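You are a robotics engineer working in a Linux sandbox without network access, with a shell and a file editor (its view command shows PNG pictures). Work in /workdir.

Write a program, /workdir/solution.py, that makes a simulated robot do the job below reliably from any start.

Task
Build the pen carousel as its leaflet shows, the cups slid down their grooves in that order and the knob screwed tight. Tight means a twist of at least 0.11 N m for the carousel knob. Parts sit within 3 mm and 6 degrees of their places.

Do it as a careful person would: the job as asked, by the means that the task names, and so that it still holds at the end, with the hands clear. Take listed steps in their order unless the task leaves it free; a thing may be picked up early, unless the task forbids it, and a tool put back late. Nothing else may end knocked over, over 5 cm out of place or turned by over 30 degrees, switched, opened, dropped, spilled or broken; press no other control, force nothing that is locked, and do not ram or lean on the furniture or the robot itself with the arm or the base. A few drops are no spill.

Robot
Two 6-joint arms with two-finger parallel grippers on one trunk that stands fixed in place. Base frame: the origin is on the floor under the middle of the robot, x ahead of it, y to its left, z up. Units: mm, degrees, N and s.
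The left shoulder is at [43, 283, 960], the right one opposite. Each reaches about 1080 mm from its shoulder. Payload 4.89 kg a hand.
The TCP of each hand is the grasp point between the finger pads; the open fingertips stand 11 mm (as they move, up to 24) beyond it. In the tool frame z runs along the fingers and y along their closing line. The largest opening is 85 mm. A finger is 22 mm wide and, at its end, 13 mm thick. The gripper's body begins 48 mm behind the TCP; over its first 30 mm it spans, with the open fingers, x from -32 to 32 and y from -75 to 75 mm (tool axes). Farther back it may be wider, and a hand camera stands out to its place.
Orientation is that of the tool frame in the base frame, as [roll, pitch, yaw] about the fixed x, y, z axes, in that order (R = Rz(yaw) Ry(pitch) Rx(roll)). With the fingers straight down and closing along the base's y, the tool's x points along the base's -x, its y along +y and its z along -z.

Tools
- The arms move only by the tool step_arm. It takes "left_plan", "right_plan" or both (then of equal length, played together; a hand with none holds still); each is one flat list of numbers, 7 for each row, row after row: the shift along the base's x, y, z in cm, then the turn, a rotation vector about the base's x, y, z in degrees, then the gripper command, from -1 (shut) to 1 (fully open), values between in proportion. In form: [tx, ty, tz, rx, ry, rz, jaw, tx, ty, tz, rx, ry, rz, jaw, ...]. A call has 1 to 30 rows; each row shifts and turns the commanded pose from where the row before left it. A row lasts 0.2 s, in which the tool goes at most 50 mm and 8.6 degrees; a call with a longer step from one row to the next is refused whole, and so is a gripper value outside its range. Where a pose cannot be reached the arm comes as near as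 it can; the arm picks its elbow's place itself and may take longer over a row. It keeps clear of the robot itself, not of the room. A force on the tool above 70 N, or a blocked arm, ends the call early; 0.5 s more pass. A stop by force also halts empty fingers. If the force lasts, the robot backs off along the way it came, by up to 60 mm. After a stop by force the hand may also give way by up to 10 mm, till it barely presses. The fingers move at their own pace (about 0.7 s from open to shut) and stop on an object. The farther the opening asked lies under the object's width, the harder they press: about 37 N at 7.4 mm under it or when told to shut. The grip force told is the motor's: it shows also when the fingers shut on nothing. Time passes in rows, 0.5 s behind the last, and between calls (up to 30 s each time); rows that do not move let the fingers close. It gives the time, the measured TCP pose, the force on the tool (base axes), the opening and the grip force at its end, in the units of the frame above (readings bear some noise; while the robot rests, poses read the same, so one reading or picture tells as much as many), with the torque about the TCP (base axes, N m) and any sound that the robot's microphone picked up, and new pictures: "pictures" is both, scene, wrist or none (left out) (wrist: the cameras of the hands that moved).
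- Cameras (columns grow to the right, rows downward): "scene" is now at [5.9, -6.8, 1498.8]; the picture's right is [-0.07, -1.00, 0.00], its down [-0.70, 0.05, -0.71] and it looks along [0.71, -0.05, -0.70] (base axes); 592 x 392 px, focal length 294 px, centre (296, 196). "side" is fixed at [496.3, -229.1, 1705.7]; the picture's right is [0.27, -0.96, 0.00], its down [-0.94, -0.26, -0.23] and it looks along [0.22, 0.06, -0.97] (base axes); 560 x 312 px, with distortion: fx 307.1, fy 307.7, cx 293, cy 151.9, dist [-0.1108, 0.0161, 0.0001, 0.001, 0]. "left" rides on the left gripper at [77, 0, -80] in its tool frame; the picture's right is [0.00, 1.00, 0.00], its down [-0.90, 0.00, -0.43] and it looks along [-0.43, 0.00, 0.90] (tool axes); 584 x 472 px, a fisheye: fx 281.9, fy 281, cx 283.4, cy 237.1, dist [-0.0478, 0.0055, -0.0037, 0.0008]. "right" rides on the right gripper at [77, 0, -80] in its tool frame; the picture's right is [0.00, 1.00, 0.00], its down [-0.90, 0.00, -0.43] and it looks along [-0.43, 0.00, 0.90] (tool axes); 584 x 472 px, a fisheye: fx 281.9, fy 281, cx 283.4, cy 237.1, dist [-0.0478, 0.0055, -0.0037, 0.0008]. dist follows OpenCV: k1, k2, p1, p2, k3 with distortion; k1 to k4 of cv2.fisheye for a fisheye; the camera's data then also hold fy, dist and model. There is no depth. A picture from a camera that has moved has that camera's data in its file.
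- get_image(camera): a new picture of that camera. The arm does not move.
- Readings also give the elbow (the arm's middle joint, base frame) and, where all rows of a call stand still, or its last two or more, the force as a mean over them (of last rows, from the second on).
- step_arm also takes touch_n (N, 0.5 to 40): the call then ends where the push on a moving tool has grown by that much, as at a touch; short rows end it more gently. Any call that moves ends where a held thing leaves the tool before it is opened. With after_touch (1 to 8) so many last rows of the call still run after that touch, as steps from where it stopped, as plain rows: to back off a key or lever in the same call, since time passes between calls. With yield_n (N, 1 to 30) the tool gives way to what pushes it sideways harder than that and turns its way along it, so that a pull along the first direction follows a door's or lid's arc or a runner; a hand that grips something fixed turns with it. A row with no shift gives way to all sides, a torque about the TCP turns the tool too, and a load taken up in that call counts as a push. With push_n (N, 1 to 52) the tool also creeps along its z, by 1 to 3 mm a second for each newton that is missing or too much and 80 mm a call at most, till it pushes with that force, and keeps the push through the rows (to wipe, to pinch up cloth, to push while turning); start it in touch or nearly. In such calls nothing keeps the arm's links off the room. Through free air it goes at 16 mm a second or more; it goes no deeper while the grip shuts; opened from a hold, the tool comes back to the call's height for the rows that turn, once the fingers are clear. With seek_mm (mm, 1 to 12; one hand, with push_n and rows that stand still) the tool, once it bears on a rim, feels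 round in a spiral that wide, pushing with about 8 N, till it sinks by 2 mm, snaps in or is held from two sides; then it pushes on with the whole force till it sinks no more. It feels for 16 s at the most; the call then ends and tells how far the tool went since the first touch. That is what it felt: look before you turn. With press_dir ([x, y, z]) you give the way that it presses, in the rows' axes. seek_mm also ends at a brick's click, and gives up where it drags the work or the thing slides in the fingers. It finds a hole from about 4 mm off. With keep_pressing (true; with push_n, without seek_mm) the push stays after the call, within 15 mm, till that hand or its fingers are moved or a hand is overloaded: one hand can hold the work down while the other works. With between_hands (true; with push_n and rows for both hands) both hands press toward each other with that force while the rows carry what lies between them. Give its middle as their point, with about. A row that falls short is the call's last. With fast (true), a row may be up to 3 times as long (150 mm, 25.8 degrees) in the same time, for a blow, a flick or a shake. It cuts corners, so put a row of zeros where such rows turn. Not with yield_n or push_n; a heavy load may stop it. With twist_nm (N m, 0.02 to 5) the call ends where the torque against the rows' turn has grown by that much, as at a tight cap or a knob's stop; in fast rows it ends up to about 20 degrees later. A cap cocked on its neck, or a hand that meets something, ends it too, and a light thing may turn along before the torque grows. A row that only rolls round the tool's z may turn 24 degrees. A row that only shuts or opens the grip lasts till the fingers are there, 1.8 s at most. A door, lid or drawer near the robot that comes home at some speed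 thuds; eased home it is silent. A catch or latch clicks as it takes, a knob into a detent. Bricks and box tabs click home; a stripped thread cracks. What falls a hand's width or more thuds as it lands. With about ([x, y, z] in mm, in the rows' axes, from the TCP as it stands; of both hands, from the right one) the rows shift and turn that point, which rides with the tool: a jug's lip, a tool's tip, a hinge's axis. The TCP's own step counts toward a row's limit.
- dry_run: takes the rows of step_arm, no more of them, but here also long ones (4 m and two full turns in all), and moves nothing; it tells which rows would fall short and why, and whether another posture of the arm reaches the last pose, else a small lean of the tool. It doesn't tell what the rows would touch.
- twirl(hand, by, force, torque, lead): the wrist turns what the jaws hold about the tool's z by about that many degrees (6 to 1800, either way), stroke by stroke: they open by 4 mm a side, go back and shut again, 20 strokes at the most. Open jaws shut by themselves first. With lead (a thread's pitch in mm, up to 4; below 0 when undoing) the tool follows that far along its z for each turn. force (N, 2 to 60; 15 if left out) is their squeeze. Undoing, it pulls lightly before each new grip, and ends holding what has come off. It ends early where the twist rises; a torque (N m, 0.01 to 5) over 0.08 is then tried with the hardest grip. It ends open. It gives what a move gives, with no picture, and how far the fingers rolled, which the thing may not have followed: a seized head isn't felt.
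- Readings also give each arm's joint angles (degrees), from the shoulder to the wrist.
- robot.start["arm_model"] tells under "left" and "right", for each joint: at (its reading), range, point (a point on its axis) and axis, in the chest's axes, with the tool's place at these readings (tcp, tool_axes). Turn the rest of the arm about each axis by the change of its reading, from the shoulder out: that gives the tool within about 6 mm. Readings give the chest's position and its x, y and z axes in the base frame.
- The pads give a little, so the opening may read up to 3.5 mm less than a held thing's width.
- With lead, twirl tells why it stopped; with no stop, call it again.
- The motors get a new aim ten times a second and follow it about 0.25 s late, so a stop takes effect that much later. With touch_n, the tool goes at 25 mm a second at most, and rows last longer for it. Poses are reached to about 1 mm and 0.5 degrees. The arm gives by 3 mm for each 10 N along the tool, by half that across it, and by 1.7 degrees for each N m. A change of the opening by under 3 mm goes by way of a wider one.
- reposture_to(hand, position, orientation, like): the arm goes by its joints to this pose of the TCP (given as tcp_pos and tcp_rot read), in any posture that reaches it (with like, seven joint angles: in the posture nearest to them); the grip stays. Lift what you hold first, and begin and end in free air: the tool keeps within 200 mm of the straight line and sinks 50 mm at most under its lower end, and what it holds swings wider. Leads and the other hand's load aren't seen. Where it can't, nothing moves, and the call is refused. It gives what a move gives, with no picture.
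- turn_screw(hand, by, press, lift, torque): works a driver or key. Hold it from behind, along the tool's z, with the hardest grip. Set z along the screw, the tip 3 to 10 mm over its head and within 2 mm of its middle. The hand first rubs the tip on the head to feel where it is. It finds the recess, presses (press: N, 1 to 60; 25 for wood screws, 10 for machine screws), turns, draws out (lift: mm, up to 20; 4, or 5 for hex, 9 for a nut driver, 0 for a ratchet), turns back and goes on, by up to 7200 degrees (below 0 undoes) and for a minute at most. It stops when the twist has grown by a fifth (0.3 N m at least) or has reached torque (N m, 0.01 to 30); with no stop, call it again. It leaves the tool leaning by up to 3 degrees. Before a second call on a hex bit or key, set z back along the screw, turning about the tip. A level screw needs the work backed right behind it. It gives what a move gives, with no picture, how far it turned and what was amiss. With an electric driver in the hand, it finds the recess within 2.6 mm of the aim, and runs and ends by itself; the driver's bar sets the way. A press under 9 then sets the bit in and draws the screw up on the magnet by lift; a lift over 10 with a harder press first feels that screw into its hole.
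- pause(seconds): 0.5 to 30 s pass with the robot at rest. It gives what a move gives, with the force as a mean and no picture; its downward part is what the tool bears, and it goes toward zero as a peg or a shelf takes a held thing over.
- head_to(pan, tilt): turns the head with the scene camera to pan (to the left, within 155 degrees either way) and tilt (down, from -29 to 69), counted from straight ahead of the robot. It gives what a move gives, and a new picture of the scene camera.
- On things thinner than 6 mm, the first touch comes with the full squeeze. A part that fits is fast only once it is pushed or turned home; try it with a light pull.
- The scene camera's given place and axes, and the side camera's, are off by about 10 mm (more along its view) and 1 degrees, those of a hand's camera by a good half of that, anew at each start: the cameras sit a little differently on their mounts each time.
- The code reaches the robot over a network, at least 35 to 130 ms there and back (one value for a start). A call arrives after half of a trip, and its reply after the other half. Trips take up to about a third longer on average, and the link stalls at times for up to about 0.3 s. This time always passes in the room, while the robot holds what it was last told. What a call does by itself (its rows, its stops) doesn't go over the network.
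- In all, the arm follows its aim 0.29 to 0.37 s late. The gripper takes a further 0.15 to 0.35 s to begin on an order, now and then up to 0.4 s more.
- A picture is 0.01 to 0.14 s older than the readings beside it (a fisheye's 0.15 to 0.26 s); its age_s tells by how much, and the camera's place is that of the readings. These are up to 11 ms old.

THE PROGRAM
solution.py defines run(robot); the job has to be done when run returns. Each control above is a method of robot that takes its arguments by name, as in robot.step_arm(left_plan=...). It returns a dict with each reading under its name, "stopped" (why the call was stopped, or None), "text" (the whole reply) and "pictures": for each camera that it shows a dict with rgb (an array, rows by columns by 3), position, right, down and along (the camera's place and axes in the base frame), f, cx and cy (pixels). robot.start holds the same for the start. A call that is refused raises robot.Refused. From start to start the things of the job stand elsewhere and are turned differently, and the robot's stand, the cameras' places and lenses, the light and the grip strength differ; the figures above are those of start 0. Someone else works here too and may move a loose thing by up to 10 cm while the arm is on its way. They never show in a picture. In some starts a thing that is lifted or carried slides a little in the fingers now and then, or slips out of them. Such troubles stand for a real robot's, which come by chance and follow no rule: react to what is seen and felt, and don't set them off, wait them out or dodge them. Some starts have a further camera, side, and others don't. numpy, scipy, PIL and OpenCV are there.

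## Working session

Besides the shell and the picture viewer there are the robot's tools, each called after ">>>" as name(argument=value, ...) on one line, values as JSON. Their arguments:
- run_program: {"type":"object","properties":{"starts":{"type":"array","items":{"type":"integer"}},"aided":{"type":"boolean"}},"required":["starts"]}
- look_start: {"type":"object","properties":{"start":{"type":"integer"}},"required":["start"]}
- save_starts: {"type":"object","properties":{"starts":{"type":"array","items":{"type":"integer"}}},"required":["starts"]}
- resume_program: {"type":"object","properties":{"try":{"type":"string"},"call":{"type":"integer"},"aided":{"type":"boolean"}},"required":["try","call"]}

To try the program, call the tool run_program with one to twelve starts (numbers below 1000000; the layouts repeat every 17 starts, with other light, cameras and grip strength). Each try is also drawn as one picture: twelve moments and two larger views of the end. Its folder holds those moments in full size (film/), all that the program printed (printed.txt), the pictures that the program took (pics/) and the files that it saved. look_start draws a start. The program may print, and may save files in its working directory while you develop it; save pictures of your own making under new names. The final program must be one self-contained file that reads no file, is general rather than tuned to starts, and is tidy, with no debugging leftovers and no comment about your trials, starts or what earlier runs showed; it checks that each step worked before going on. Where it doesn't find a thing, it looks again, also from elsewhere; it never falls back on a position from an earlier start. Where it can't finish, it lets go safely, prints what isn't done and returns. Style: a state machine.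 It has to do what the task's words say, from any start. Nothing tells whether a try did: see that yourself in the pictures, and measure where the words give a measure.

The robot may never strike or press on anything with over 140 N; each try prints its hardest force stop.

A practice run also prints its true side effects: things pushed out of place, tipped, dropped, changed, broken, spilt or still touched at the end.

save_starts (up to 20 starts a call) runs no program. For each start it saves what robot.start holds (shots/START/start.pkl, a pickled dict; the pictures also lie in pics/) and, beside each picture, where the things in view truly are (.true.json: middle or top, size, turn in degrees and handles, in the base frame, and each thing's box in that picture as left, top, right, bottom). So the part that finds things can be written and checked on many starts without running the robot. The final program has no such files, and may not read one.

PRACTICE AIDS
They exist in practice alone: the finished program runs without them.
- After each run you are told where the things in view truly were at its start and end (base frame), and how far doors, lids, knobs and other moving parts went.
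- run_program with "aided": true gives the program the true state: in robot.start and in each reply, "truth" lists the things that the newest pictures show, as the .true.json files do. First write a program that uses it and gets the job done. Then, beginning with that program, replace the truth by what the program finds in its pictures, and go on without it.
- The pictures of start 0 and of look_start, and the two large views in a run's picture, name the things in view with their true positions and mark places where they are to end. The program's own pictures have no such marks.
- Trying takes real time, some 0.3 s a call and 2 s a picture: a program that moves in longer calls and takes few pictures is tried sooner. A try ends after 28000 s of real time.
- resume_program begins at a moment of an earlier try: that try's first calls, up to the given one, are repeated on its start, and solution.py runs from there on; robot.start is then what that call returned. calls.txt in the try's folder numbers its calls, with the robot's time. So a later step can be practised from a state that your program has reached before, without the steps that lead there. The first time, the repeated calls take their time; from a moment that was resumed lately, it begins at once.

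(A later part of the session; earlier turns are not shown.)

>>> run_program(starts=[150,151,152,153,154,155,156,157,158,159,160,161], aided=false)

```text
start 150: the program ran to its end; ended at 674 s after 292 calls; force stops 0; side effects: none; picture: runs/027_start150/film.png
truly, at the start (base frame, mm): carousel foot middle [743.0, -62.0, 805.0], turned 2.0 degrees; bearing ring middle [665.0, 204.0, 734.0], turned -91.0 degrees; carousel turntable middle [815.0, 135.0, 786.0], turned -70.0 degrees; red pen cup middle [895.0, -30.0, 780.0], turned 17.0 degrees; yellow pen cup middle [737.0, -224.0, 774.0], turned 43.0 degrees; teal pen cup middle [878.0, -159.0, 768.0], turned -161.0 degrees; blue pen cup middle [721.0, -306.0, 762.0], turned -7.0 degrees; carousel knob middle [603.0, 41.0, 743.0], turned 115.0 degrees; teal washi tape roll middle [670.0, 300.0, 742.0], turned -90.0 degrees; yellow washi tape roll middle [780.0, 305.0, 737.0], turned -90.0 degrees; tape stand middle [710.0, 430.0, 761.0], turned -90.0 degrees; pink washi tape roll middle [860.0, 390.0, 737.0], turned -90.0 degrees
truly, at the end (base frame, mm): carousel foot middle [743.0, -62.0, 805.0], turned 2.0 degrees; bearing ring middle [743.0, -62.0, 750.0], turned -107.0 degrees; carousel turntable middle [743.0, -62.0, 811.0], turned -93.0 degrees; red pen cup middle [791.0, -64.0, 810.0], turned -3.0 degrees; yellow pen cup middle [745.0, -14.0, 804.0], turned 88.0 degrees; teal pen cup middle [694.0, -60.0, 798.0], turned 179.0 degrees; blue pen cup middle [740.0, -110.0, 792.0], turned -93.0 degrees; carousel knob middle [743.0, -62.0, 881.0], turned -164.0 degrees; tape spindle middle [730.0, 570.0, 783.0], turned -90.0 degrees; tape stand middle [710.0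, 430.0, 761.0], turned -90.0 degrees; teal washi tape roll middle [670.0, 300.0, 742.0], turned -90.0 degrees
built 7 t 673.6

start 151: the program ran to its end; ended at 793 s after 369 calls; force stops 0; side effects: none; picture: runs/027_start151/film.png
truly, at the start (base frame, mm): carousel foot middle [889.0, -59.0, 805.0], turned 93.0 degrees; bearing ring middle [719.0, -61.0, 734.0], turned 63.0 degrees; carousel turntable middle [906.0, 150.0, 786.0], turned -75.0 degrees; red pen cup middle [991.0, -202.0, 780.0], turned 123.0 degrees; yellow pen cup middle [739.0, 39.0, 774.0], turned 69.0 degrees; teal pen cup middle [781.0, -186.0, 768.0], turned 33.0 degrees; blue pen cup middle [746.0, -331.0, 762.0], turned 108.0 degrees; carousel knob middle [750.0, 109.0, 743.0], turned -175.0 degrees; teal washi tape roll middle [770.0, 300.0, 742.0], turned -90.0 degrees; yellow washi tape roll middle [880.0, 305.0, 737.0], turned -90.0 degrees; tape stand middle [810.0, 430.0, 761.0], turned -90.0 degrees; pink washi tape roll middle [960.0, 390.0, 737.0], turned -90.0 degrees
truly, at the end (base frame, mm): carousel foot middle [827.0, -128.0, 805.0], turned 77.0 degrees; bearing ring middle [827.0, -128.0, 750.0], turned 43.0 degrees; carousel turntable middle [828.0, -128.0, 811.0], turned -61.0 degrees; red pen cup middle [851.0, -170.0, 810.0], turned -61.0 degrees; yellow pen cup middle [870.0, -104.0, 804.0], turned 29.0 degrees; teal pen cup middle [805.0, -86.0, 798.0], turned 119.0 degrees; blue pen cup middle [786.0, -152.0, 792.0], turned -151.0 degrees; carousel knob middle [827.0, -128.0, 881.0], turned -92.0 degrees
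built 7 t 793.4

start 152: the program ran to its end; ended at 668 s after 307 calls; force stops 0; side effects: none; picture: runs/027_start152/film.png
truly, at the start (base frame, mm): carousel foot middle [749.0, -198.0, 805.0], turned -95.0 degrees; bearing ring middle [922.0, -202.0, 734.0], turned 134.0 degrees; carousel turntable middle [846.0, 67.0, 786.0], turned 3.0 degrees; red pen cup middle [781.0, -416.0, 780.0], turned 122.0 degrees; yellow pen cup middle [912.0, -308.0, 774.0], turned -6.0 degrees; teal pen cup middle [670.0, 2.0, 768.0], turned 81.0 degrees; blue pen cup middle [692.0, -325.0, 762.0], turned -59.0 degrees; carousel knob middle [695.0, 115.0, 743.0], turned 147.0 degrees; teal washi tape roll middle [720.0, 200.0, 742.0], turned -90.0 degrees; yellow washi tape roll middle [830.0, 205.0, 737.0], turned -90.0 degrees; tape stand middle [760.0, 330.0, 761.0], turned -90.0 degrees
truly, at the end (base frame, mm): carousel foot middle [749.0, -198.0, 805.0], turned -96.0 degrees; bearing ring middle [749.0, -198.0, 750.0], turned 103.0 degrees; carousel turntable middle [749.0, -197.0, 811.0], turned -1.0 degrees; red pen cup middle [750.0, -149.0, 810.0], turned 89.0 degrees; yellow pen cup middle [701.0, -197.0, 804.0], turned 180.0 degrees; teal pen cup middle [749.0, -246.0, 798.0], turned -91.0 degrees; blue pen cup middle [798.0, -198.0, 792.0], turned 0.0 degrees; carousel knob middle [749.0, -198.0, 881.0], turned -113.0 degrees; tape spindle middle [780.0, 470.0, 783.0], turned -90.0 degrees
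built 7 t 667.5

start 153: the program ran to its end; ended at 790 s after 356 calls; force stops 0; side effects: none; picture: runs/027_start153/film.png
truly, at the start (base frame, mm): carousel foot middle [734.0, -96.0, 805.0], turned -98.0 degrees; bearing ring middle [623.0, 72.0, 734.0], turned -10.0 degrees; carousel turntable middle [804.0, 122.0, 786.0], turned -73.0 degrees; red pen cup middle [725.0, -292.0, 780.0], turned -96.0 degrees; yellow pen cup middle [849.0, -241.0, 774.0], turned 151.0 degrees; teal pen cup middle [904.0, -85.0, 768.0], turned 76.0 degrees; blue pen cup middle [639.0, -237.0, 762.0], turned -132.0 degrees; carousel knob middle [654.0, 199.0, 743.0], turned 172.0 degrees; teal washi tape roll middle [670.0, 300.0, 742.0], turned -90.0 degrees; yellow washi tape roll middle [780.0, 305.0, 737.0], turned -90.0 degrees; tape stand middle [710.0, 430.0, 761.0], turned -90.0 degrees
truly, at the end (base frame, mm): carousel foot middle [734.0, -96.0, 805.0], turned -99.0 degrees; bearing ring middle [735.0, -96.0, 750.0], turned -20.0 degrees; carousel turntable middle [735.0, -96.0, 811.0], turned -93.0 degrees; red pen cup middle [737.0, -48.0, 810.0], turned 87.0 degrees; yellow pen cup middle [686.0, -94.0, 804.0], turned 178.0 degrees; teal pen cup middle [733.0, -144.0, 798.0], turned -93.0 degrees; blue pen cup middle [783.0, -98.0, 792.0], turned -3.0 degrees; carousel knob middle [734.0, -96.0, 881.0], turned -85.0 degrees; tape spindle middle [730.0, 570.0, 783.0], turned -90.0 degrees; tape stand middle [710.0, 430.0, 761.0], turned -90.0 degrees; teal washi tape roll middle [670.0, 300.0, 742.0], turned -90.0 degrees
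built 7 t 789.5

start 154: the program ran to its end; ended at 706 s after 279 calls; force stops 0; side effects: none; picture: runs/027_start154/film.png
truly, at the start (base frame, mm): carousel foot middle [753.0, -27.0, 805.0], turned -94.0 degrees; bearing ring middle [617.0, -29.0, 734.0], turned 50.0 degrees; carousel turntable middle [833.0, 172.0, 786.0], turned -89.0 degrees; red pen cup middle [661.0, -270.0, 780.0], turned 118.0 degrees; yellow pen cup middle [639.0, -179.0, 774.0], turned 109.0 degrees; teal pen cup middle [804.0, -166.0, 768.0], turned 174.0 degrees; blue pen cup middle [892.0, -335.0, 762.0], turned -179.0 degrees; carousel knob middle [695.0, 158.0, 743.0], turned -102.0 degrees; teal washi tape roll middle [670.0, 300.0, 742.0], turned -90.0 degrees; yellow washi tape roll middle [780.0, 305.0, 737.0], turned -90.0 degrees; tape stand middle [710.0, 430.0, 761.0], turned -90.0 degrees; pink washi tape roll middle [860.0, 390.0, 737.0], turned -90.0 degrees
truly, at the end (base frame, mm): carousel foot middle [791.0, 52.0, 805.0], turned -94.0 degrees; bearing ring middle [791.0, 52.0, 750.0], turned 47.0 degrees; carousel turntable middle [791.0, 52.0, 811.0], turned -106.0 degrees; red pen cup middle [805.0, 98.0, 810.0], turned 74.0 degrees; yellow pen cup middle [678.0, -102.0, 755.0], turned 135.0 degrees; teal pen cup middle [804.0, -166.0, 768.0], turned 174.0 degrees; blue pen cup middle [892.0, -335.0, 762.0], turned -179.0 degrees; carousel knob middle [695.0, 158.0, 743.0], turned -102.0 degrees; tape spindle middle [730.0, 570.0, 783.0], turned -90.0 degrees; tape stand middle [710.0, 430.0, 761.0], turned -90.0 degrees; teal washi tape roll middle [670.0, 300.0, 742.0], turned -90.0 degrees
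built 3 t 706.0

start 155: the program ran to its end; ended at 735 s after 311 calls; force stops 0; side effects: none; picture: runs/027_start155/film.png
truly, at the start (base frame, mm): carousel foot middle [757.0, -63.0, 805.0], turned -87.0 degrees; bearing ring middle [768.0, -205.0, 734.0], turned -56.0 degrees; carousel turntable middle [821.0, 136.0, 786.0], turned -72.0 degrees; red pen cup middle [669.0, -271.0, 780.0], turned 169.0 degrees; yellow pen cup middle [644.0, -190.0, 774.0], turned -94.0 degrees; teal pen cup middle [910.0, -135.0, 768.0], turned -108.0 degrees; blue pen cup middle [834.0, -301.0, 762.0], turned 10.0 degrees; carousel knob middle [682.0, 63.0, 743.0], turned 87.0 degrees; teal washi tape roll middle [670.0, 300.0, 742.0], turned -90.0 degrees; yellow washi tape roll middle [780.0, 305.0, 737.0], turned -90.0 degrees; tape stand middle [710.0, 430.0, 761.0], turned -90.0 degrees; pink washi tape roll middle [860.0, 390.0, 737.0], turned -90.0 degrees
truly, at the end (base frame, mm): carousel foot middle [757.0, -63.0, 805.0], turned -87.0 degrees; bearing ring middle [757.0, -63.0, 750.0], turned -27.0 degrees; carousel turntable middle [757.0, -63.0, 811.0], turned -91.0 degrees; red pen cup middle [805.0, -64.0, 810.0], turned -1.0 degrees; yellow pen cup middle [757.0, -15.0, 804.0], turned 89.0 degrees; teal pen cup middle [708.0, -62.0, 798.0], turned 180.0 degrees; blue pen cup middle [756.0, -111.0, 792.0], turned -91.0 degrees; carousel knob middle [757.0, -63.0, 881.0], turned -121.0 degrees; tape spindle middle [730.0, 570.0, 783.0], turned -90.0 degrees; tape stand middle [710.0, 430.0, 761.0], turned -90.0 degrees; teal washi tape roll middle [670.0, 300.0, 742.0], turned -90.0 degrees
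built 7 t 734.9

start 156: the program ran to its end; ended at 695 s after 328 calls; force stops 0; side effects: none; picture: runs/027_start156/film.png
truly, at the start (base frame, mm): carousel foot middle [730.0, -60.0, 805.0], turned -90.0 degrees; bearing ring middle [650.0, 62.0, 734.0], turned -102.0 degrees; carousel turntable middle [794.0, 136.0, 786.0], turned -87.0 degrees; red pen cup middle [745.0, -305.0, 780.0], turned 29.0 degrees; yellow pen cup middle [736.0, -195.0, 774.0], turned -98.0 degrees; teal pen cup middle [848.0, -152.0, 768.0], turned -10.0 degrees; blue pen cup middle [647.0, -297.0, 762.0], turned -112.0 degrees; carousel knob middle [850.0, -27.0, 743.0], turned -13.0 degrees; teal washi tape roll middle [670.0, 300.0, 742.0], turned -90.0 degrees; yellow washi tape roll middle [780.0, 305.0, 737.0], turned -90.0 degrees; tape stand middle [710.0, 430.0, 761.0], turned -90.0 degrees; pink washi tape roll middle [860.0, 390.0, 737.0], turned -90.0 degrees; tape spindle middle [730.0, 570.0, 783.0], turned -90.0 degrees; blue washi tape roll middle [860.0, 475.0, 740.0], turned -90.0 degrees
truly, at the end (base frame, mm): carousel foot middle [730.0, -60.0, 805.0], turned -90.0 degrees; bearing ring middle [730.0, -60.0, 750.0], turned -91.0 degrees; carousel turntable middle [730.0, -60.0, 811.0], turned -110.0 degrees; red pen cup middle [746.0, -15.0, 810.0], turned 70.0 degrees; yellow pen cup middle [684.0, -44.0, 804.0], turned 161.0 degrees; teal pen cup middle [714.0, -106.0, 798.0], turned -110.0 degrees; blue pen cup middle [777.0, -76.0, 792.0], turned -18.0 degrees; carousel knob middle [730.0, -60.0, 881.0], turned -16.0 degrees; tape spindle middle [730.0, 570.0, 783.0], turned -90.0 degrees; tape stand middle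 [710.0, 430.0, 761.0], turned -90.0 degrees; teal washi tape roll middle [670.0, 300.0, 742.0], turned -90.0 degrees
built 7 t 695.3

start 157: the program ran to its end; ended at 667 s after 294 calls; force stops 0; side effects: none; picture: runs/027_start157/film.png
truly, at the start (base frame, mm): carousel foot middle [709.0, -62.0, 805.0], turned -86.0 degrees; bearing ring middle [892.0, -99.0, 734.0], turned 97.0 degrees; carousel turntable middle [751.0, 124.0, 786.0], turned -95.0 degrees; red pen cup middle [665.0, -233.0, 780.0], turned 69.0 degrees; yellow pen cup middle [764.0, -248.0, 774.0], turned -77.0 degrees; teal pen cup middle [834.0, -352.0, 768.0], turned 75.0 degrees; blue pen cup middle [856.0, -186.0, 762.0], turned 7.0 degrees; carousel knob middle [878.0, 85.0, 743.0], turned 51.0 degrees; teal washi tape roll middle [670.0, 300.0, 742.0], turned -90.0 degrees; yellow washi tape roll middle [780.0, 305.0, 737.0], turned -90.0 degrees; tape stand middle [710.0, 430.0, 761.0], turned -90.0 degrees
truly, at the end (base frame, mm): carousel foot middle [709.0, -62.0, 805.0], turned -86.0 degrees; bearing ring middle [709.0, -62.0, 750.0], turned 85.0 degrees; carousel turntable middle [709.0, -62.0, 811.0], turned -120.0 degrees; red pen cup middle [732.0, -20.0, 810.0], turned 61.0 degrees; yellow pen cup middle [667.0, -38.0, 804.0], turned 150.0 degrees; teal pen cup middle [685.0, -105.0, 798.0], turned -120.0 degrees; blue pen cup middle [752.0, -86.0, 792.0], turned -29.0 degrees; carousel knob middle [709.0, -62.0, 881.0], turned -174.0 degrees; tape spindle middle [730.0, 570.0, 783.0], turned -90.0 degrees; tape stand middle [710.0, 430.0, 761.0], turned -90.0 degrees; teal washi tape roll middle [670.0, 300.0, 742.0], turned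 -90.0 degrees
built 7 t 666.5

start 158: the program ran to its end; ended at 617 s after 272 calls; force stops 0; side effects: none; picture: runs/027_start158/film.png
truly, at the start (base frame, mm): carousel foot middle [765.0, -78.0, 805.0], turned -105.0 degrees; bearing ring middle [619.0, 23.0, 734.0], turned 37.0 degrees; carousel turntable middle [782.0, 121.0, 786.0], turned -98.0 degrees; red pen cup middle [791.0, -388.0, 780.0], turned 141.0 degrees; yellow pen cup middle [898.0, -248.0, 774.0], turned 34.0 degrees; teal pen cup middle [790.0, -264.0, 768.0], turned -155.0 degrees; blue pen cup middle [683.0, -212.0, 762.0], turned 177.0 degrees; carousel knob middle [593.0, 218.0, 743.0], turned 59.0 degrees; teal washi tape roll middle [670.0, 300.0, 742.0], turned -90.0 degrees; yellow washi tape roll middle [780.0, 305.0, 737.0], turned -90.0 degrees; tape stand middle [710.0, 430.0, 761.0], turned -90.0 degrees
truly, at the end (base frame, mm): carousel foot middle [765.0, -78.0, 805.0], turned -106.0 degrees; bearing ring middle [765.0, -78.0, 750.0], turned 45.0 degrees; carousel turntable middle [765.0, -78.0, 811.0], turned -119.0 degrees; red pen cup middle [788.0, -36.0, 810.0], turned 61.0 degrees; yellow pen cup middle [723.0, -55.0, 804.0], turned 151.0 degrees; teal pen cup middle [741.0, -121.0, 798.0], turned -119.0 degrees; blue pen cup middle [807.0, -101.0, 792.0], turned -28.0 degrees; carousel knob middle [765.0, -78.0, 881.0], turned 134.0 degrees; tape spindle middle [730.0, 570.0, 783.0], turned -90.0 degrees; tape stand middle [710.0, 430.0, 761.0], turned -90.0 degrees; teal washi tape roll middle [670.0, 300.0, 742.0], turned -90.0 degrees
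built 7 t 617.4

start 159: the program ran to its end; ended at 756 s after 344 calls; force stops 0; side effects: none; picture: runs/027_start159/film.png
truly, at the start (base frame, mm): carousel foot middle [842.0, -115.0, 805.0], turned -90.0 degrees; bearing ring middle [726.0, 42.0, 734.0], turned 86.0 degrees; carousel turntable middle [918.0, 68.0, 786.0], turned -85.0 degrees; red pen cup middle [791.0, -374.0, 780.0], turned 133.0 degrees; yellow pen cup middle [712.0, -117.0, 774.0], turned -172.0 degrees; teal pen cup middle [895.0, -256.0, 768.0], turned -159.0 degrees; blue pen cup middle [800.0, -253.0, 762.0], turned -111.0 degrees; carousel knob middle [797.0, 118.0, 743.0], turned 96.0 degrees; teal washi tape roll middle [770.0, 250.0, 742.0], turned -90.0 degrees; tape stand middle [810.0, 380.0, 761.0], turned -90.0 degrees; yellow washi tape roll middle [880.0, 255.0, 737.0], turned -90.0 degrees
truly, at the end (base frame, mm): carousel foot middle [825.0, -141.0, 805.0], turned -106.0 degrees; bearing ring middle [825.0, -141.0, 750.0], turned 101.0 degrees; carousel turntable middle [825.0, -142.0, 811.0], turned -89.0 degrees; red pen cup middle [825.0, -94.0, 810.0], turned 90.0 degrees; yellow pen cup middle [777.0, -143.0, 804.0], turned -179.0 degrees; teal pen cup middle [825.0, -190.0, 798.0], turned -90.0 degrees; blue pen cup middle [874.0, -142.0, 792.0], turned 0.0 degrees; carousel knob middle [825.0, -141.0, 881.0], turned -159.0 degrees
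built 7 t 756.5

start 160: the program ran to its end; ended at 645 s after 284 calls; force stops 0; side effects: none; picture: runs/027_start160/film.png
truly, at the start (base frame, mm): carousel foot middle [742.0, -74.0, 805.0], turned -91.0 degrees; bearing ring middle [849.0, -10.0, 734.0], turned 91.0 degrees; carousel turntable middle [795.0, 143.0, 786.0], turned 64.0 degrees; red pen cup middle [823.0, -341.0, 780.0], turned -112.0 degrees; yellow pen cup middle [718.0, -216.0, 774.0], turned -9.0 degrees; teal pen cup middle [889.0, -159.0, 768.0], turned 133.0 degrees; blue pen cup middle [612.0, -5.0, 762.0], turned 83.0 degrees; carousel knob middle [641.0, 213.0, 743.0], turned -39.0 degrees; teal washi tape roll middle [670.0, 300.0, 742.0], turned -90.0 degrees; yellow washi tape roll middle [780.0, 305.0, 737.0], turned -90.0 degrees; tape stand middle [710.0, 430.0, 761.0], turned -90.0 degrees; pink washi tape roll middle [860.0, 390.0, 737.0], turned -90.0 degrees; tape spindle middle [730.0, 570.0, 783.0], turned -90.0 degrees; blue washi tape roll middle [860.0, 475.0, 740.0], turned -90.0 degrees; spindle cap middle [850.0, 560.0, 739.0], turned -90.0 degrees; tape stand leaflet middle [1039.0, 430.0, 863.0], turned -90.0 degrees
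truly, at the end (base frame, mm): carousel foot middle [742.0, -73.0, 805.0], turned -95.0 degrees; bearing ring middle [742.0, -73.0, 750.0], turned 83.0 degrees; carousel turntable middle [742.0, -73.0, 811.0], turned 41.0 degrees; red pen cup middle [773.0, -110.0, 810.0], turned -49.0 degrees; yellow pen cup middle [778.0, -42.0, 804.0], turned 41.0 degrees; teal pen cup middle [711.0, -37.0, 798.0], turned 131.0 degrees; blue pen cup middle [705.0, -105.0, 792.0], turned -139.0 degrees; carousel knob middle [742.0, -73.0, 881.0], turned -57.0 degrees; tape spindle middle [730.0, 570.0, 783.0], turned -90.0 degrees; tape stand middle [710.0, 430.0, 761.0], turned -90.0 degrees; teal washi tape roll middle [670.0, 300.0, 742.0], turned -90.0 degrees
built 7 t 645.4

start 161: the program ran to its end; ended at 717 s after 315 calls; force stops 0; side effects: none; picture: runs/027_start161/film.png
truly, at the start (base frame, mm): carousel foot middle [839.0, -121.0, 805.0], turned 56.0 degrees; bearing ring middle [636.0, -55.0, 734.0], turned 85.0 degrees; carousel turntable middle [841.0, 130.0, 786.0], turned -180.0 degrees; red pen cup middle [800.0, -279.0, 780.0], turned -41.0 degrees; yellow pen cup middle [664.0, -208.0, 774.0], turned -49.0 degrees; teal pen cup middle [900.0, -453.0, 768.0], turned 68.0 degrees; blue pen cup middle [744.0, -417.0, 762.0], turned -102.0 degrees; carousel knob middle [625.0, 52.0, 743.0], turned 110.0 degrees; teal washi tape roll middle [670.0, 250.0, 742.0], turned -90.0 degrees; yellow washi tape roll middle [780.0, 255.0, 737.0], turned -90.0 degrees; tape stand middle [710.0, 380.0, 761.0], turned -90.0 degrees; pink washi tape roll middle [860.0, 340.0, 737.0], turned -90.0 degrees; blue washi tape roll middle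 [860.0, 425.0, 740.0], turned -90.0 degrees; tape spindle middle [730.0, 520.0, 783.0], turned -90.0 degrees; tape stand leaflet middle [1039.0, 380.0, 863.0], turned -90.0 degrees; spindle cap middle [850.0, 510.0, 739.0], turned -90.0 degrees
truly, at the end (base frame, mm): carousel foot middle [816.0, -105.0, 805.0], turned 56.0 degrees; bearing ring middle [815.0, -104.0, 750.0], turned 78.0 degrees; carousel turntable middle [815.0, -105.0, 811.0], turned -161.0 degrees; red pen cup middle [832.0, -151.0, 810.0], turned -70.0 degrees; yellow pen cup middle [862.0, -90.0, 804.0], turned 18.0 degrees; teal pen cup middle [800.0, -59.0, 798.0], turned 109.0 degrees; blue pen cup middle [769.0, -120.0, 792.0], turned -162.0 degrees; carousel knob middle [816.0, -105.0, 881.0], turned -174.0 degrees; tape spindle middle [730.0, 520.0, 783.0], turned -90.0 degrees; tape stand middle [710.0, 380.0, 761.0], turned -90.0 degrees
built 7 t 717.3
```

```bash
cd /workdir; ls runs/027_start154; cat runs/027_start154/printed.txt | tail -30; wc -l runs/027_start154/trace.txt; tail -80 runs/027_start154/trace.txt | cut -c1-260
```

```text
calls.txt
film
film.png
log.pkl
pics
plan_169.pkl
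plan_191.pkl
plan_200.pkl
plan_204.pkl
plan_208.pkl
plan_215.pkl
plan_219.pkl
plan_225.pkl
plan_229.pkl
plan_232.pkl
plan_235.pkl
plan_238.pkl
plan_241.pkl
plan_244.pkl
plan_247.pkl
plan_250.pkl
plan_253.pkl
plan_256.pkl
plan_259.pkl
plan_262.pkl
plan_265.pkl
plan_268.pkl
plan_271.pkl
plan_274.pkl
plan_277.pkl
printed.txt
solution.py
trace.txt
built 3 t 706.0
209 runs/027_start154/trace.txt
[232 t=454] recover right ['yellow cup']
[233 t=470] seek right ['yellow cup']
   seated yellow cup False [ 0.07 -1.  ] [ 0.12  0.02 -0.3  -0.32  0.97 -0.03]
   track yellow cup True [0.77 0.88] [ 644.33 -130.43  758.82]  [ 1.2 -1.  -4.9 -5.3 -0.5 -5.2 -5.4 -1.2]
choose: there is no way to handle the yellow cup
[235 t=472] recover right ['yellow cup']
[236 t=484] seek right ['yellow cup']
   seated yellow cup False [ 0.06 -1.  ] [ 0.05 -0.03 -1.18 -0.27  0.72 -1.02]
   track yellow cup True [0.77 0.88] [ 644.05 -130.54  758.41]  [ 1.2 -1.  -5.1 -5.6 -0.5 -5.4 -5.6 -1.2]
choose: there is no way to handle the yellow cup
[238 t=485] recover right ['yellow cup']
[239 t=496] seek right ['yellow cup']
   seated yellow cup False [ 0.06 -1.  ] [-0.03 -0.01  0.91 -0.3   0.7  -1.54]
   track yellow cup True [0.76 0.88] [ 644.12 -130.5   758.83]  [ 1.2 -1.  -5.2 -5.9 -0.5 -5.7 -5.8 -1.2]
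choose: there is no way to handle the yellow cup
[241 t=497] recover right ['yellow cup']
[242 t=511] seek right ['yellow cup']
   seated yellow cup False [ 0.06 -1.  ] [ 0.03 -0.01  0.26 -0.3   0.49 -0.55]
   track yellow cup True [0.75 0.88] [ 643.86 -130.52  759.12]  [ 1.2 -1.  -5.4 -6.2 -0.5 -5.9 -6.  -1.2]
choose: there is no way to handle the yellow cup
[244 t=512] recover right ['yellow cup']
[245 t=527] seek right ['yellow cup']
   seated yellow cup False [ 0.08 -1.  ] [0.04 0.02 0.49 0.01 0.05 0.02]
   track yellow cup True [0.74 0.88] [ 644.07 -130.47  759.31]  [ 1.2 -1.  -5.5 -6.6 -0.5 -6.2 -6.2 -1.2]
choose: there is no way to handle the yellow cup
[247 t=528] recover right ['yellow cup']
[248 t=544] seek right ['yellow cup']
   seated yellow cup False [ 0.07 -1.  ] [-0.13  0.    0.1   0.02 -0.09 -1.71]
   track yellow cup True [0.75 0.88] [ 643.91 -130.53  758.4 ]  [ 1.2 -1.  -5.7 -6.9 -0.5 -6.5 -6.5 -1.2]
choose: there is no way to handle the yellow cup
[250 t=545] recover right ['yellow cup']
[251 t=560] seek right ['yellow cup']
   seated yellow cup False [ 0.06 -1.  ] [-0.01  0.02  0.76  0.08  0.03 -0.74]
   track yellow cup True [0.76 0.88] [ 643.95 -130.53  757.85]  [ 1.2 -1.  -5.8 -7.2 -0.5 -6.7 -6.7 -1.2]
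choose: there is no way to handle the yellow cup
[253 t=561] recover right ['yellow cup']
[254 t=576] seek right ['yellow cup']
   seated yellow cup False [ 0.07 -1.  ] [-0.05 -0.03 -0.13 -0.11  0.13 -0.71]
   track yellow cup True [0.76 0.89] [ 643.78 -130.58  756.87]  [ 1.2 -1.  -5.9 -7.5 -0.5 -7.  -6.9 -1.2]
choose: there is no way to handle the yellow cup
[256 t=578] recover right ['yellow cup']
[257 t=592] seek right ['yellow cup']
   seated yellow cup False [ 0.06 -1.  ] [-0.14 -0.09  0.14 -0.45 -0.29 -0.55]
   track yellow cup True [0.76 0.88] [ 644.04 -130.53  757.12]  [ 1.2 -1.  -6.1 -7.8 -0.5 -7.2 -7.1 -1.2]
choose: there is no way to handle the yellow cup
[259 t=593] recover right ['yellow cup']
[260 t=607] seek right ['yellow cup']
   seated yellow cup False [ 0.05 -1.  ] [-0.16 -0.    0.78 -0.12 -0.05 -1.79]
   track yellow cup True [0.76 0.88] [ 643.96 -130.81  756.84]  [ 1.2 -1.  -6.2 -8.1 -0.5 -7.5 -7.3 -1.2]
choose: there is no way to handle the yellow cup
[262 t=608] recover right ['yellow cup']
[263 t=623] seek right ['yellow cup']
   seated yellow cup False [ 0.02 -1.  ] [-0.1  -0.03  1.37 -0.4   0.27 -1.11]
   track yellow cup True [0.76 0.88] [ 643.77 -130.61  756.79]  [ 1.2 -1.  -6.3 -8.4 -0.5 -7.7 -7.4 -1.2]
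choose: there is no way to handle the yellow cup
[265 t=624] recover right ['yellow cup']
[266 t=638] seek right ['yellow cup']
   seated yellow cup False [ 0.01 -1.  ] [-0.14  0.   -0.03  0.46 -0.18 -0.73]
   track yellow cup True [0.75 0.88] [ 644.   -130.46  756.53]  [ 1.2 -1.  -6.3 -8.7 -0.5 -7.9 -7.5 -1.2]
choose: there is no way to handle the yellow cup
[268 t=639] recover right ['yellow cup']
[269 t=650] seek right ['yellow cup']
   seated yellow cup False [-0. -1.] [-0.1  -0.03 -0.91  0.09  0.21  0.02]
   track yellow cup True [0.75 0.88] [ 644.01 -130.72  757.08]  [ 1.2 -1.  -6.5 -9.1 -0.5 -8.2 -7.7 -1.2]
choose: there is no way to handle the yellow cup
[271 t=652] recover right ['yellow cup']
[272 t=663] seek right ['yellow cup']
   seated yellow cup False [ 0.02 -1.  ] [-0.03 -0.01 -0.16 -0.01  0.27 -1.15]
   track yellow cup True [0.75 0.88] [ 643.96 -130.8   757.2 ]  [ 1.2 -1.  -6.6 -9.4 -0.5 -8.4 -7.8 -1.2]
choose: there is no way to handle the yellow cup
[274 t=664] recover right ['yellow cup']
[275 t=682] seek right ['yellow cup']
   seated yellow cup False [-0.03 -1.  ] [ 0.04 -0.   -0.34 -0.27  0.62  0.74]
   track yellow cup True [0.77 0.88] [ 644.03 -130.77  758.01]  [ 1.2 -1.  -6.7 -9.7 -0.5 -8.7 -8.  -1.2]
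choose: there is no way to handle the yellow cup
Not done: the yellow cup is not in its place.
Not done: the teal cup is not in its place.
Not done: the blue cup is not in its place.
Not done: the knob is not in its place.
END t=706 calls 279 cpu 332
```

```bash
cd /workdir; wc -l src/*.py; cat src/f_plan.py
```

```text
  266 src/a_geometry.py
  150 src/b_shapes.py
  277 src/c_vision.py
  203 src/d_arm.py
  268 src/e_table.py
  338 src/f_plan.py
  401 src/g_job.py
 1903 total
# ------------------------------------------------------------------ planning

LEAST_ROOM = 4
MOST_LEAN = 58
MOST_TIPPING = 108    # of a part, in one grip
SAFE_HEIGHT = 205     # of the TCP over the table: the fingers clear the post
BUILT_CAROUSEL = Shape([drum(PLATE_RADIUS, 0, FOOT_TOP + RING_HEIGHT + PLATE_TOP + CUP_HEIGHTS["red"])])


@dataclass
class Plan:
    cost: float
    arm: Arm
    part: Part
    grip: Pose          # the tool in the part's frame
    goal: Pose          # the part in the base frame
    mounts: bool        # on the carousel; else it is set down on the table


def lean(tool):
    """The fingers' angle from straight down."""
    return 180 - tool.tilt


def stood_up(pose):
    """The pose tipped toward upright as far as one grip can; from there the part falls onto its base."""
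    return Pose(pose.p, turn(min(pose.tilt, MOST_TIPPING) * unit(np.cross(pose.R[:, 2], UP))) @ pose.R)


def grips(part):
    """The ways to take a part from above, as tool poses in the part's frame."""
    pose, tip = part.body.pose, fingertip(part.width)
    if not part.is_cup and pose.tilt > 30:
        first = direction(pose.R.T @ np.cross(pose.R[:, 2], UP))
    else:
        first = 0
    heights = [part.grip]
    if part.is_cup and pose.tilt > 45:
        heights = [part.depth] if pose.tilt > 140 else [part.grip, part.grip / 2]
    floor = part.body.skin[:, 2].min() + 1.5
    for height, angle in itertools.product(heights, range(0, 360, 90 if part.is_cup else 15)):
        closing = pose.R @ spin(first + angle)[:, 0]
        if abs(closing[2]) > 0.5:
            continue
        down = unit(closing[2] * closing - UP)
        for pitch in (0, 12, -12, 22, -22, 33, -33, 45, -45, 55, -55) if height == heights[0] else (0, 12, -12):
            R = np.stack([np.cross(closing, down), closing, down], 1) @ turn([0, -pitch, 0])
            tool = Pose(pose.world(height * UP) - (tip - part.depth) * R[:, 2], R)
            lowest = tool.world(grid([-11, 11], [-part.width / 2 - 13, part.width / 2 + 13], [tip]))[:, 2].min()
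            yield pose.inverse() @ tool.shifted(max(0, floor - lowest) * UP)


def suits_mounting(part, grip):
    """The knob is turned by the wrist, which has to stand in line with it."""
    return lean(grip) < (3 if part.name == "knob" else 25)


def hover(part, tool):
    """The tool's pose raised until the fingertips are well over the part."""
    return tool.shifted((part.body.skin[:, 2].max() + 45 - tool.p[2]) * UP)


def effort(arm, tool, raised):
    """What it costs an arm to work at a pose and at the raised one; infinite if it cannot."""
    if lean(tool) > MOST_LEAN or not (arm.reaches(tool) and arm.reaches(raised, spare=8)):
        return np.inf
    spare, roll, _, _ = arm.posture(raised)
    leaning = lean(tool) * (1.2 if tool.R[2, 0] < 0 else 1) + max(0, lean(tool) - 46)
    return leaning + 0.5 * max(0, 30 - spare) + 0.2 * max(0, abs(roll) - 120)


def crowding(room):
    return np.inf if room < LEAST_ROOM else 2 * max(0, 14 - room)


def serves(arm, place, height, spare):
    """Whether the arm reaches that high over a place with its fingers straight down."""
    return arm.spare(tool_pose(place + height * UP, 0)) > spare


@dataclass
class Planner:
    """Chooses what to move next, with which hand and grip, and where to."""
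    table: Table
    arms: list
    yielding: tuple = ()     # parts that count as gone when another one is taken
    reserved: tuple = ()     # bodies and stances that a part which is set down has to keep clear of

    def next_plan(self):
        """The part that is due and the plan for it or, if the hand cannot get at it, for what is in the way."""
        site = self.building_site()
        part, plan = self.plan_for_site(site)
        if plan or self.table.held:
            return part, plan
        plan = self.making_way(part, site)
        if plan is None and part is not self.table.base and part.body.gap(self.table.base.body) < 40:
            plan = self.plan_for_site(self.building_site(shunned=part))[1]
        return part, plan

    def making_way(self, part, site):
        """A plan for one of the parts without which there would be a plan for this one."""
        others = [other for other in self.table.lying if other is not part]
        wish = replace(self, yielding=others).plan_for_site(site)[1]
        if wish is None:
            return None
        stances = [Stance(wish.arm, pose @ wish.grip, part.opening, [part.body.at(pose)])
                   for pose in (part.body.pose, wish.goal)]
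        blockers = [other for other in others if min(stance.gap(other.body) for stance in stances) < LEAST_ROOM]
        plans = (replace(self, reserved=stances).setting_down_plan(other, site) for other in blockers)
        return next(filter(None, plans), None)

    def building_site(self, shunned=None):
        """The place nearest to the foot where one hand can do all the work, away from a part to be shunned."""
        table = self.table
        centre = np.r_[table.base.body.pose.p[:2], table.height]

        def workable(place, spare):
            return any(serves(arm, place, SAFE_HEIGHT + 10, CUP_ORBIT + spare) for arm in self.arms)

        def price(place):
            gaps = [(part.distance(place) - PLATE_RADIUS, 20 if part is shunned else 1) for part in table.lying]
            crowd = sum(150 * (gap < 5) + weight * max(0, 55 - gap) for gap, weight in gaps)
            return np.linalg.norm(place - centre) + crowd

        if workable(centre, 0 if table.built else 10) and shunned is None and table.held is not table.base:
            return centre
        sites = [place for place in table.places(FOOT_RADIUS - 15) if workable(place, 20)]
        return min(sites, key=price, default=centre)

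    def is_in_the_way(self, part, site):
        """Whether the carousel, built on the site, would touch the part or keep the fingers from it."""
        table, gap = self.table, part.distance(site) - PLATE_RADIUS
        if part.name in ("ring", "turntable") or part is table.loose[0]:
            return not table.stands_on(site) and gap < (5 if len(table.built) > 1 else FOOT_RADIUS + 8 - PLATE_RADIUS)
        if not 5 < gap < 80:
            return gap <= 5
        built, hand = Body(BUILT_CAROUSEL, Pose(site)), gripper_shape(round(part.opening))
        tools = (part.body.pose @ grip for grip in grips(part))
        return not any(min(effort(arm, tool, hover(part, tool)) for arm in self.arms) < 50
                       and built.gap(Body(hand, tool)) > LEAST_ROOM + 2 for tool in tools)

    def plan_for_site(self, site):
        """The part that is to be handled next for building on the site, and the plan for that, if there is one."""
        table = self.table
        blockers = [part for part in table.lying if self.is_in_the_way(part, site)]
        part = blockers[0] if blockers else table.loose[0] if table.stands_on(site) else table.base
        if part is table.base and table.held in (None, part) or table.held is table.base:
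            goals = [(0, Pose(site, spin(angle) @ table.base.body.pose.upright)) for angle in range(0, 360, 30)]
            return table.base, self.best_plan(table.base, goals, False)
        if blockers or table.held not in (None, part):
            return part, self.setting_down_plan(table.held or part, site)
        seats = [(0, seat) for seat in table.seats(part)]
        return part, self.best_plan(part, seats, True) or self.setting_down_plan(part, site, to_mount=True)

    def free_places(self, part, site, upright):
        """Groups of good places off the site, with their costs. For a part that is to stand, the group
        in reach of the hand that builds comes first; one that is to lie needs room around it."""
        table, shape = self.table, part.body.shape
        radius = np.linalg.norm(shape.skin[:, :2], axis=1).max() if upright else shape.radius - 15
        builder = max(self.arms, key=lambda arm: arm.spare(tool_pose(site + SAFE_HEIGHT * UP, 0)))
        others = np.vstack([*(body.skin for body in table.bodies(part)), table.clutter])
        choices, handy, remote = [], [], []
        for place in table.places(min(radius, 45) - 12):
            off_site = np.linalg.norm(place - site) - PLATE_RADIUS - radius
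            gap = min(np.hypot(*(others - place)[:, :2].T).min() - radius, off_site)
            if gap > 8:
                way = np.hypot(*(place - part.body.middle)[:2])
                choices.append((max(0, 45 - gap) + 2 * max(0, 60 - off_site) + 0.05 * way, place))
        for cost, place in sorted(choices, key=itemgetter(0)):
            group = remote if upright and not serves(builder, place, 160, 20) else handy
            if len(group) < (8 if upright else 16) and all(np.linalg.norm(place - other) > 45 for _, other in group):
                if all(thing.gap(Body(shape, Pose(place))) > 18 for thing in self.reserved):
                    group.append((cost, place))
        return [group for group in (handy, remote) if group]

    def ways_to_rest(self, part):
        """The orientations to set a part down in, best first: standing as in its seat, else on its side
        with its top toward the robot, from where a hand can stand it up."""
        pose = part.body.pose
        if pose.tilt > 140:
            return [turn([0, -90, 0]) @ spin(angle) for angle in (180, 0, 90, 270)]
        seat = self.table.seats(part)[0].upright if part is self.table.loose[0] else np.eye(3)
        standing = stood_up(pose).R if pose.tilt > MOST_TIPPING else seat
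        return [standing] + [spin(180 - direction(pose.R[:, 2])) @ pose.R] * bool(pose.tilt > 80)

    def leads_on(self, part, goals):
        """Those of the goals, all tilted alike, from which a hand can go on: to stand the part up or to mount it."""
        moved = replace(part, body=part.body.at(goals[0][1]))
        pairs = [(arm, grip) for arm in self.arms for grip in grips(moved)]
        if moved.body.pose.tilt > 45:
            ends = (moved.body.pose, stood_up(moved.body.pose))
            useful = [(arm, grip) for arm, grip in pairs if max(lean(pose @ grip) for pose in ends) < MOST_LEAN]
        else:
            seats = [(0, seat) for seat in self.table.seats(part)[:4]]
            useful = [(arm, grip) for arm, grip in pairs[::1 if part.is_cup else 3]
                      if suits_mounting(part, grip) and self.best_goal(moved, arm, grip, seats, True)]

        def suits(arm, tool):
            return (effort(arm, tool, hover(moved, tool)) < MOST_LEAN + 10
                    and self.table.room(Stance(arm, tool, moved.opening), but=[part]) > LEAST_ROOM + 3)

        return [(cost, pose) for cost, pose in goals if any(suits(arm, pose @ grip) for arm, grip in useful)]

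    def setting_down_plan(self, part, site, to_mount=False):
        """Brings a part to a free place, upright if that can be done."""
        shape = part.body.shape
        for R in self.ways_to_rest(part):
            upright = R[2, 2] > 0.7
            for places in self.free_places(part, site, upright):
                goals = [(cost + 0.3 * abs(angle) * part.is_cup, resting(shape, place, spin(angle) @ R, place[2]))
                         for cost, place in places for angle in range(-180, 180, 20)]
                if to_mount or not upright:
                    goals = self.leads_on(part, goals)
                if plan := self.best_plan(part, goals, False):
                    return plan
        return None

    def takings(self, part, mounts):
        """The hands and grips for a part with their costs, cheapest first. One that is held keeps its grip."""
        if self.table.held:
            return [(0, arm, arm.load.pose.inverse()) for arm in self.arms if arm.load]
        takings = []
        for arm, grip in itertools.product(self.arms, grips(part)):
            tool, sees_tongue = part.body.pose @ grip, part.is_cup and grip.R[0, 0] < -0.5
            if not mounts or suits_mounting(part, grip):
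                takings.append((effort(arm, tool, hover(part, tool)) + 10 * (not sees_tongue) + 3 * arm.parked, arm, grip))
        return sorted(takings, key=itemgetter(0))

    def best_goal(self, part, arm, grip, goals, mounts, limit=np.inf):
        """The cheapest of the goals (cost, pose) for a hand and its grip, if any costs less than the limit.
        It is best if the wrist rolls little and, on the way to the carousel, if the camera leads."""
        table, start, best, ends = self.table, part.body.pose @ grip, None, []
        least, roll = min(goals, key=itemgetter(0))[0], arm.posture(start)[1]
        for cost, goal in goals:
            tool, rise = goal @ grip, table.height + part.entry + 20 - goal.p[2] if mounts else 50
            cost += effort(arm, tool, tool.shifted(rise * UP)) + 0.02 * abs(arm.posture(tool)[1] - roll) - least
            cost += 5 * (1 - tool.R[:, 0] @ unit((tool.p - start.p) * [1, 1, 0])) * (mounts and not part.is_cup)
            ends.append((cost, goal))
        absent = [other for other in table.parts if other.name == part.name or mounts and other in self.yielding]
        for cost, goal in sorted(ends, key=itemgetter(0))[:24]:
            if cost >= limit:
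                break
            lowest = goal.shifted((POST_TOP - FOOT_TOP - 40) * UP) if mounts and part.name == "ring" else goal
            cost += crowding(table.room(Stance(arm, lowest @ grip, part.opening), but=absent))
            if cost < limit and (mounts or all(part.body.at(goal).gap(o) > LEAST_ROOM for o in table.bodies(*absent))):
                best, limit = (cost, goal), cost
        return best

    def best_plan(self, part, goals, mounts):
        """The cheapest hand, grip and goal; None if there is none."""
        best = None
        for cost, arm, grip in self.takings(part, mounts) if goals else []:
            limit = best.cost if best else np.inf
            if cost >= limit - 4:
                break
            if not arm.load:
                cost += crowding(self.table.room(Stance(arm, part.body.pose @ grip, part.opening), but=self.yielding))
            if cost < limit and (end := self.best_goal(part, arm, grip, goals, mounts, limit - cost)):
                best = Plan(cost + end[0], arm, part, grip, end[1], mounts)
        return best


# ------------------------------------------------------------------ ways through the air

def is_free(table, arm, tool):
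    """Whether there is room for the hand, and for its load even if that slides down in the fingers."""
    roomy = table.room(Stance(arm, tool, arm.width, arm.carried(tool))) > (14 if arm.load else 25)
    return roomy and all(load.gap(body) > 0 for load in arm.carried(tool.shifted(-18 * UP)) for body in table.bodies())


def lowest_way(table, arm, goal, bend):
    """The legs of a way up, across and on to the goal, bent sideways and no higher than is needed to keep
    clear, also of what is lost. A load stays low for as long as it can. None if there is no such way."""
    def lifted(tool, height):
        return arm.drawn_in(Pose([*tool.p[:2], height], tool.R), 3)

    start, stride = arm.aim, 22 if arm.load else 40
    aside = bend * np.cross(UP, unit((goal.p - start.p) * [1, 1, 0]))
    track = arm.line(start, Pose([*goal.p[:2], start.p[2]], goal.R), stride)
    track = [tool.shifted(np.sin(angle) * aside) for tool, angle in zip(track, np.linspace(0, np.pi, len(track)))]
    hang = max(tool.p[2] - Stance(arm, tool, arm.width, arm.carried(tool)).bottom for tool in (start, goal))
    unknown = [table.height + np.ptp(part.plain.skin[:, 2]) + hang + 30 for part in table.lost]
    height, heights = max([start.p[2], 0 if arm.load else goal.p[2], *unknown]), []
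    for tool in track:
        while not is_free(table, arm, lifted(tool, height)):
            height += 12
            if height > table.height + 450:
                return None
        heights.append(height)
    climb = np.argmax(np.arange(len(track)) * (height - np.array(heights))) if arm.load else 0
    low = [lifted(tool, heights[climb]) for tool in track[:climb + 1]] if climb else [start]
    high = [lifted(tool, height) for tool in track[climb:]]
    legs = [arm.line(start, low[0], stride), low, arm.line(low[-1], high[0], stride), high, arm.line(high[-1], goal, stride)]
    return [[arm.drawn_in(tool, 3) for tool in leg] for leg in legs if np.linalg.norm(leg[-1].step_from(leg[0])) > 0.5]


def risk(table, arm, leg):
    """The length of a leg, weighted by how bad a fall of the load would be."""
    return sum(np.linalg.norm(b.step_from(a)) * table.peril(load) for a, b in zip(leg, leg[1:]) for load in arm.carried(b))


def route(table, arm, goal):
    """The legs of the safest way to the goal."""
    span = np.hypot(*(goal.p - arm.aim.p)[:2])
    bends = span * np.array([0, 0.2, -0.2, 0.4, -0.4]) if arm.load and span > 80 else [0]
    ways = [way for bend in bends if (way := lowest_way(table, arm, goal, bend)) is not None]
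    if not ways:
        raise Trouble("there is no free way")
    return min(ways, key=lambda way: sum(risk(table, arm, leg) for leg in way))


def viewpoints(arm, target, distance, pitches):
    """Tool poses that look at a target from all sides."""
    return [arm.drawn_in(arm.viewpoint(target, distance, heading, pitch), 10)
            for heading in range(0, 360, 30) for pitch in pitches]


def vantage(table, choices, merit, earlier=(), onward=None):
    """Out of the choices (arm, tool), the free one whose view has most merit and is unlike the earlier ones.
    With a load it should lie on a safe way to where the tool goes next."""
    def worth(choice):
        arm, tool = choice
        view = arm.imagine(tool)
        novelty = min([1, *(ramp(np.linalg.norm(view.camera.p - other.camera.p), 0, 150) for other in earlier)])
        way = np.linalg.norm(tool.step_from(arm.tool)) + 300 * arm.parked
        if onward:
            below = Pose([*tool.p[:2], min(tool.p[2], arm.tool.p[2] + 25)], tool.R)
            above = Pose([*tool.p[:2], max(tool.p[2], onward.p[2])], tool.R)
            stops = [Pose([*arm.tool.p[:2], below.p[2]], tool.R), below, above, onward]
            way += 0.7 * sum(risk(table, arm, arm.line(a, b, 40)) for a, b in zip(stops, stops[1:]))
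        return merit(view) * novelty * np.exp(-way / 2000)

    choices = [(arm, tool) for arm, tool in choices if arm.reaches(tool) and is_free(table, arm, tool)]
    if not choices:
        raise Trouble("there is no free place to look from")
    return max(choices, key=worth)
```

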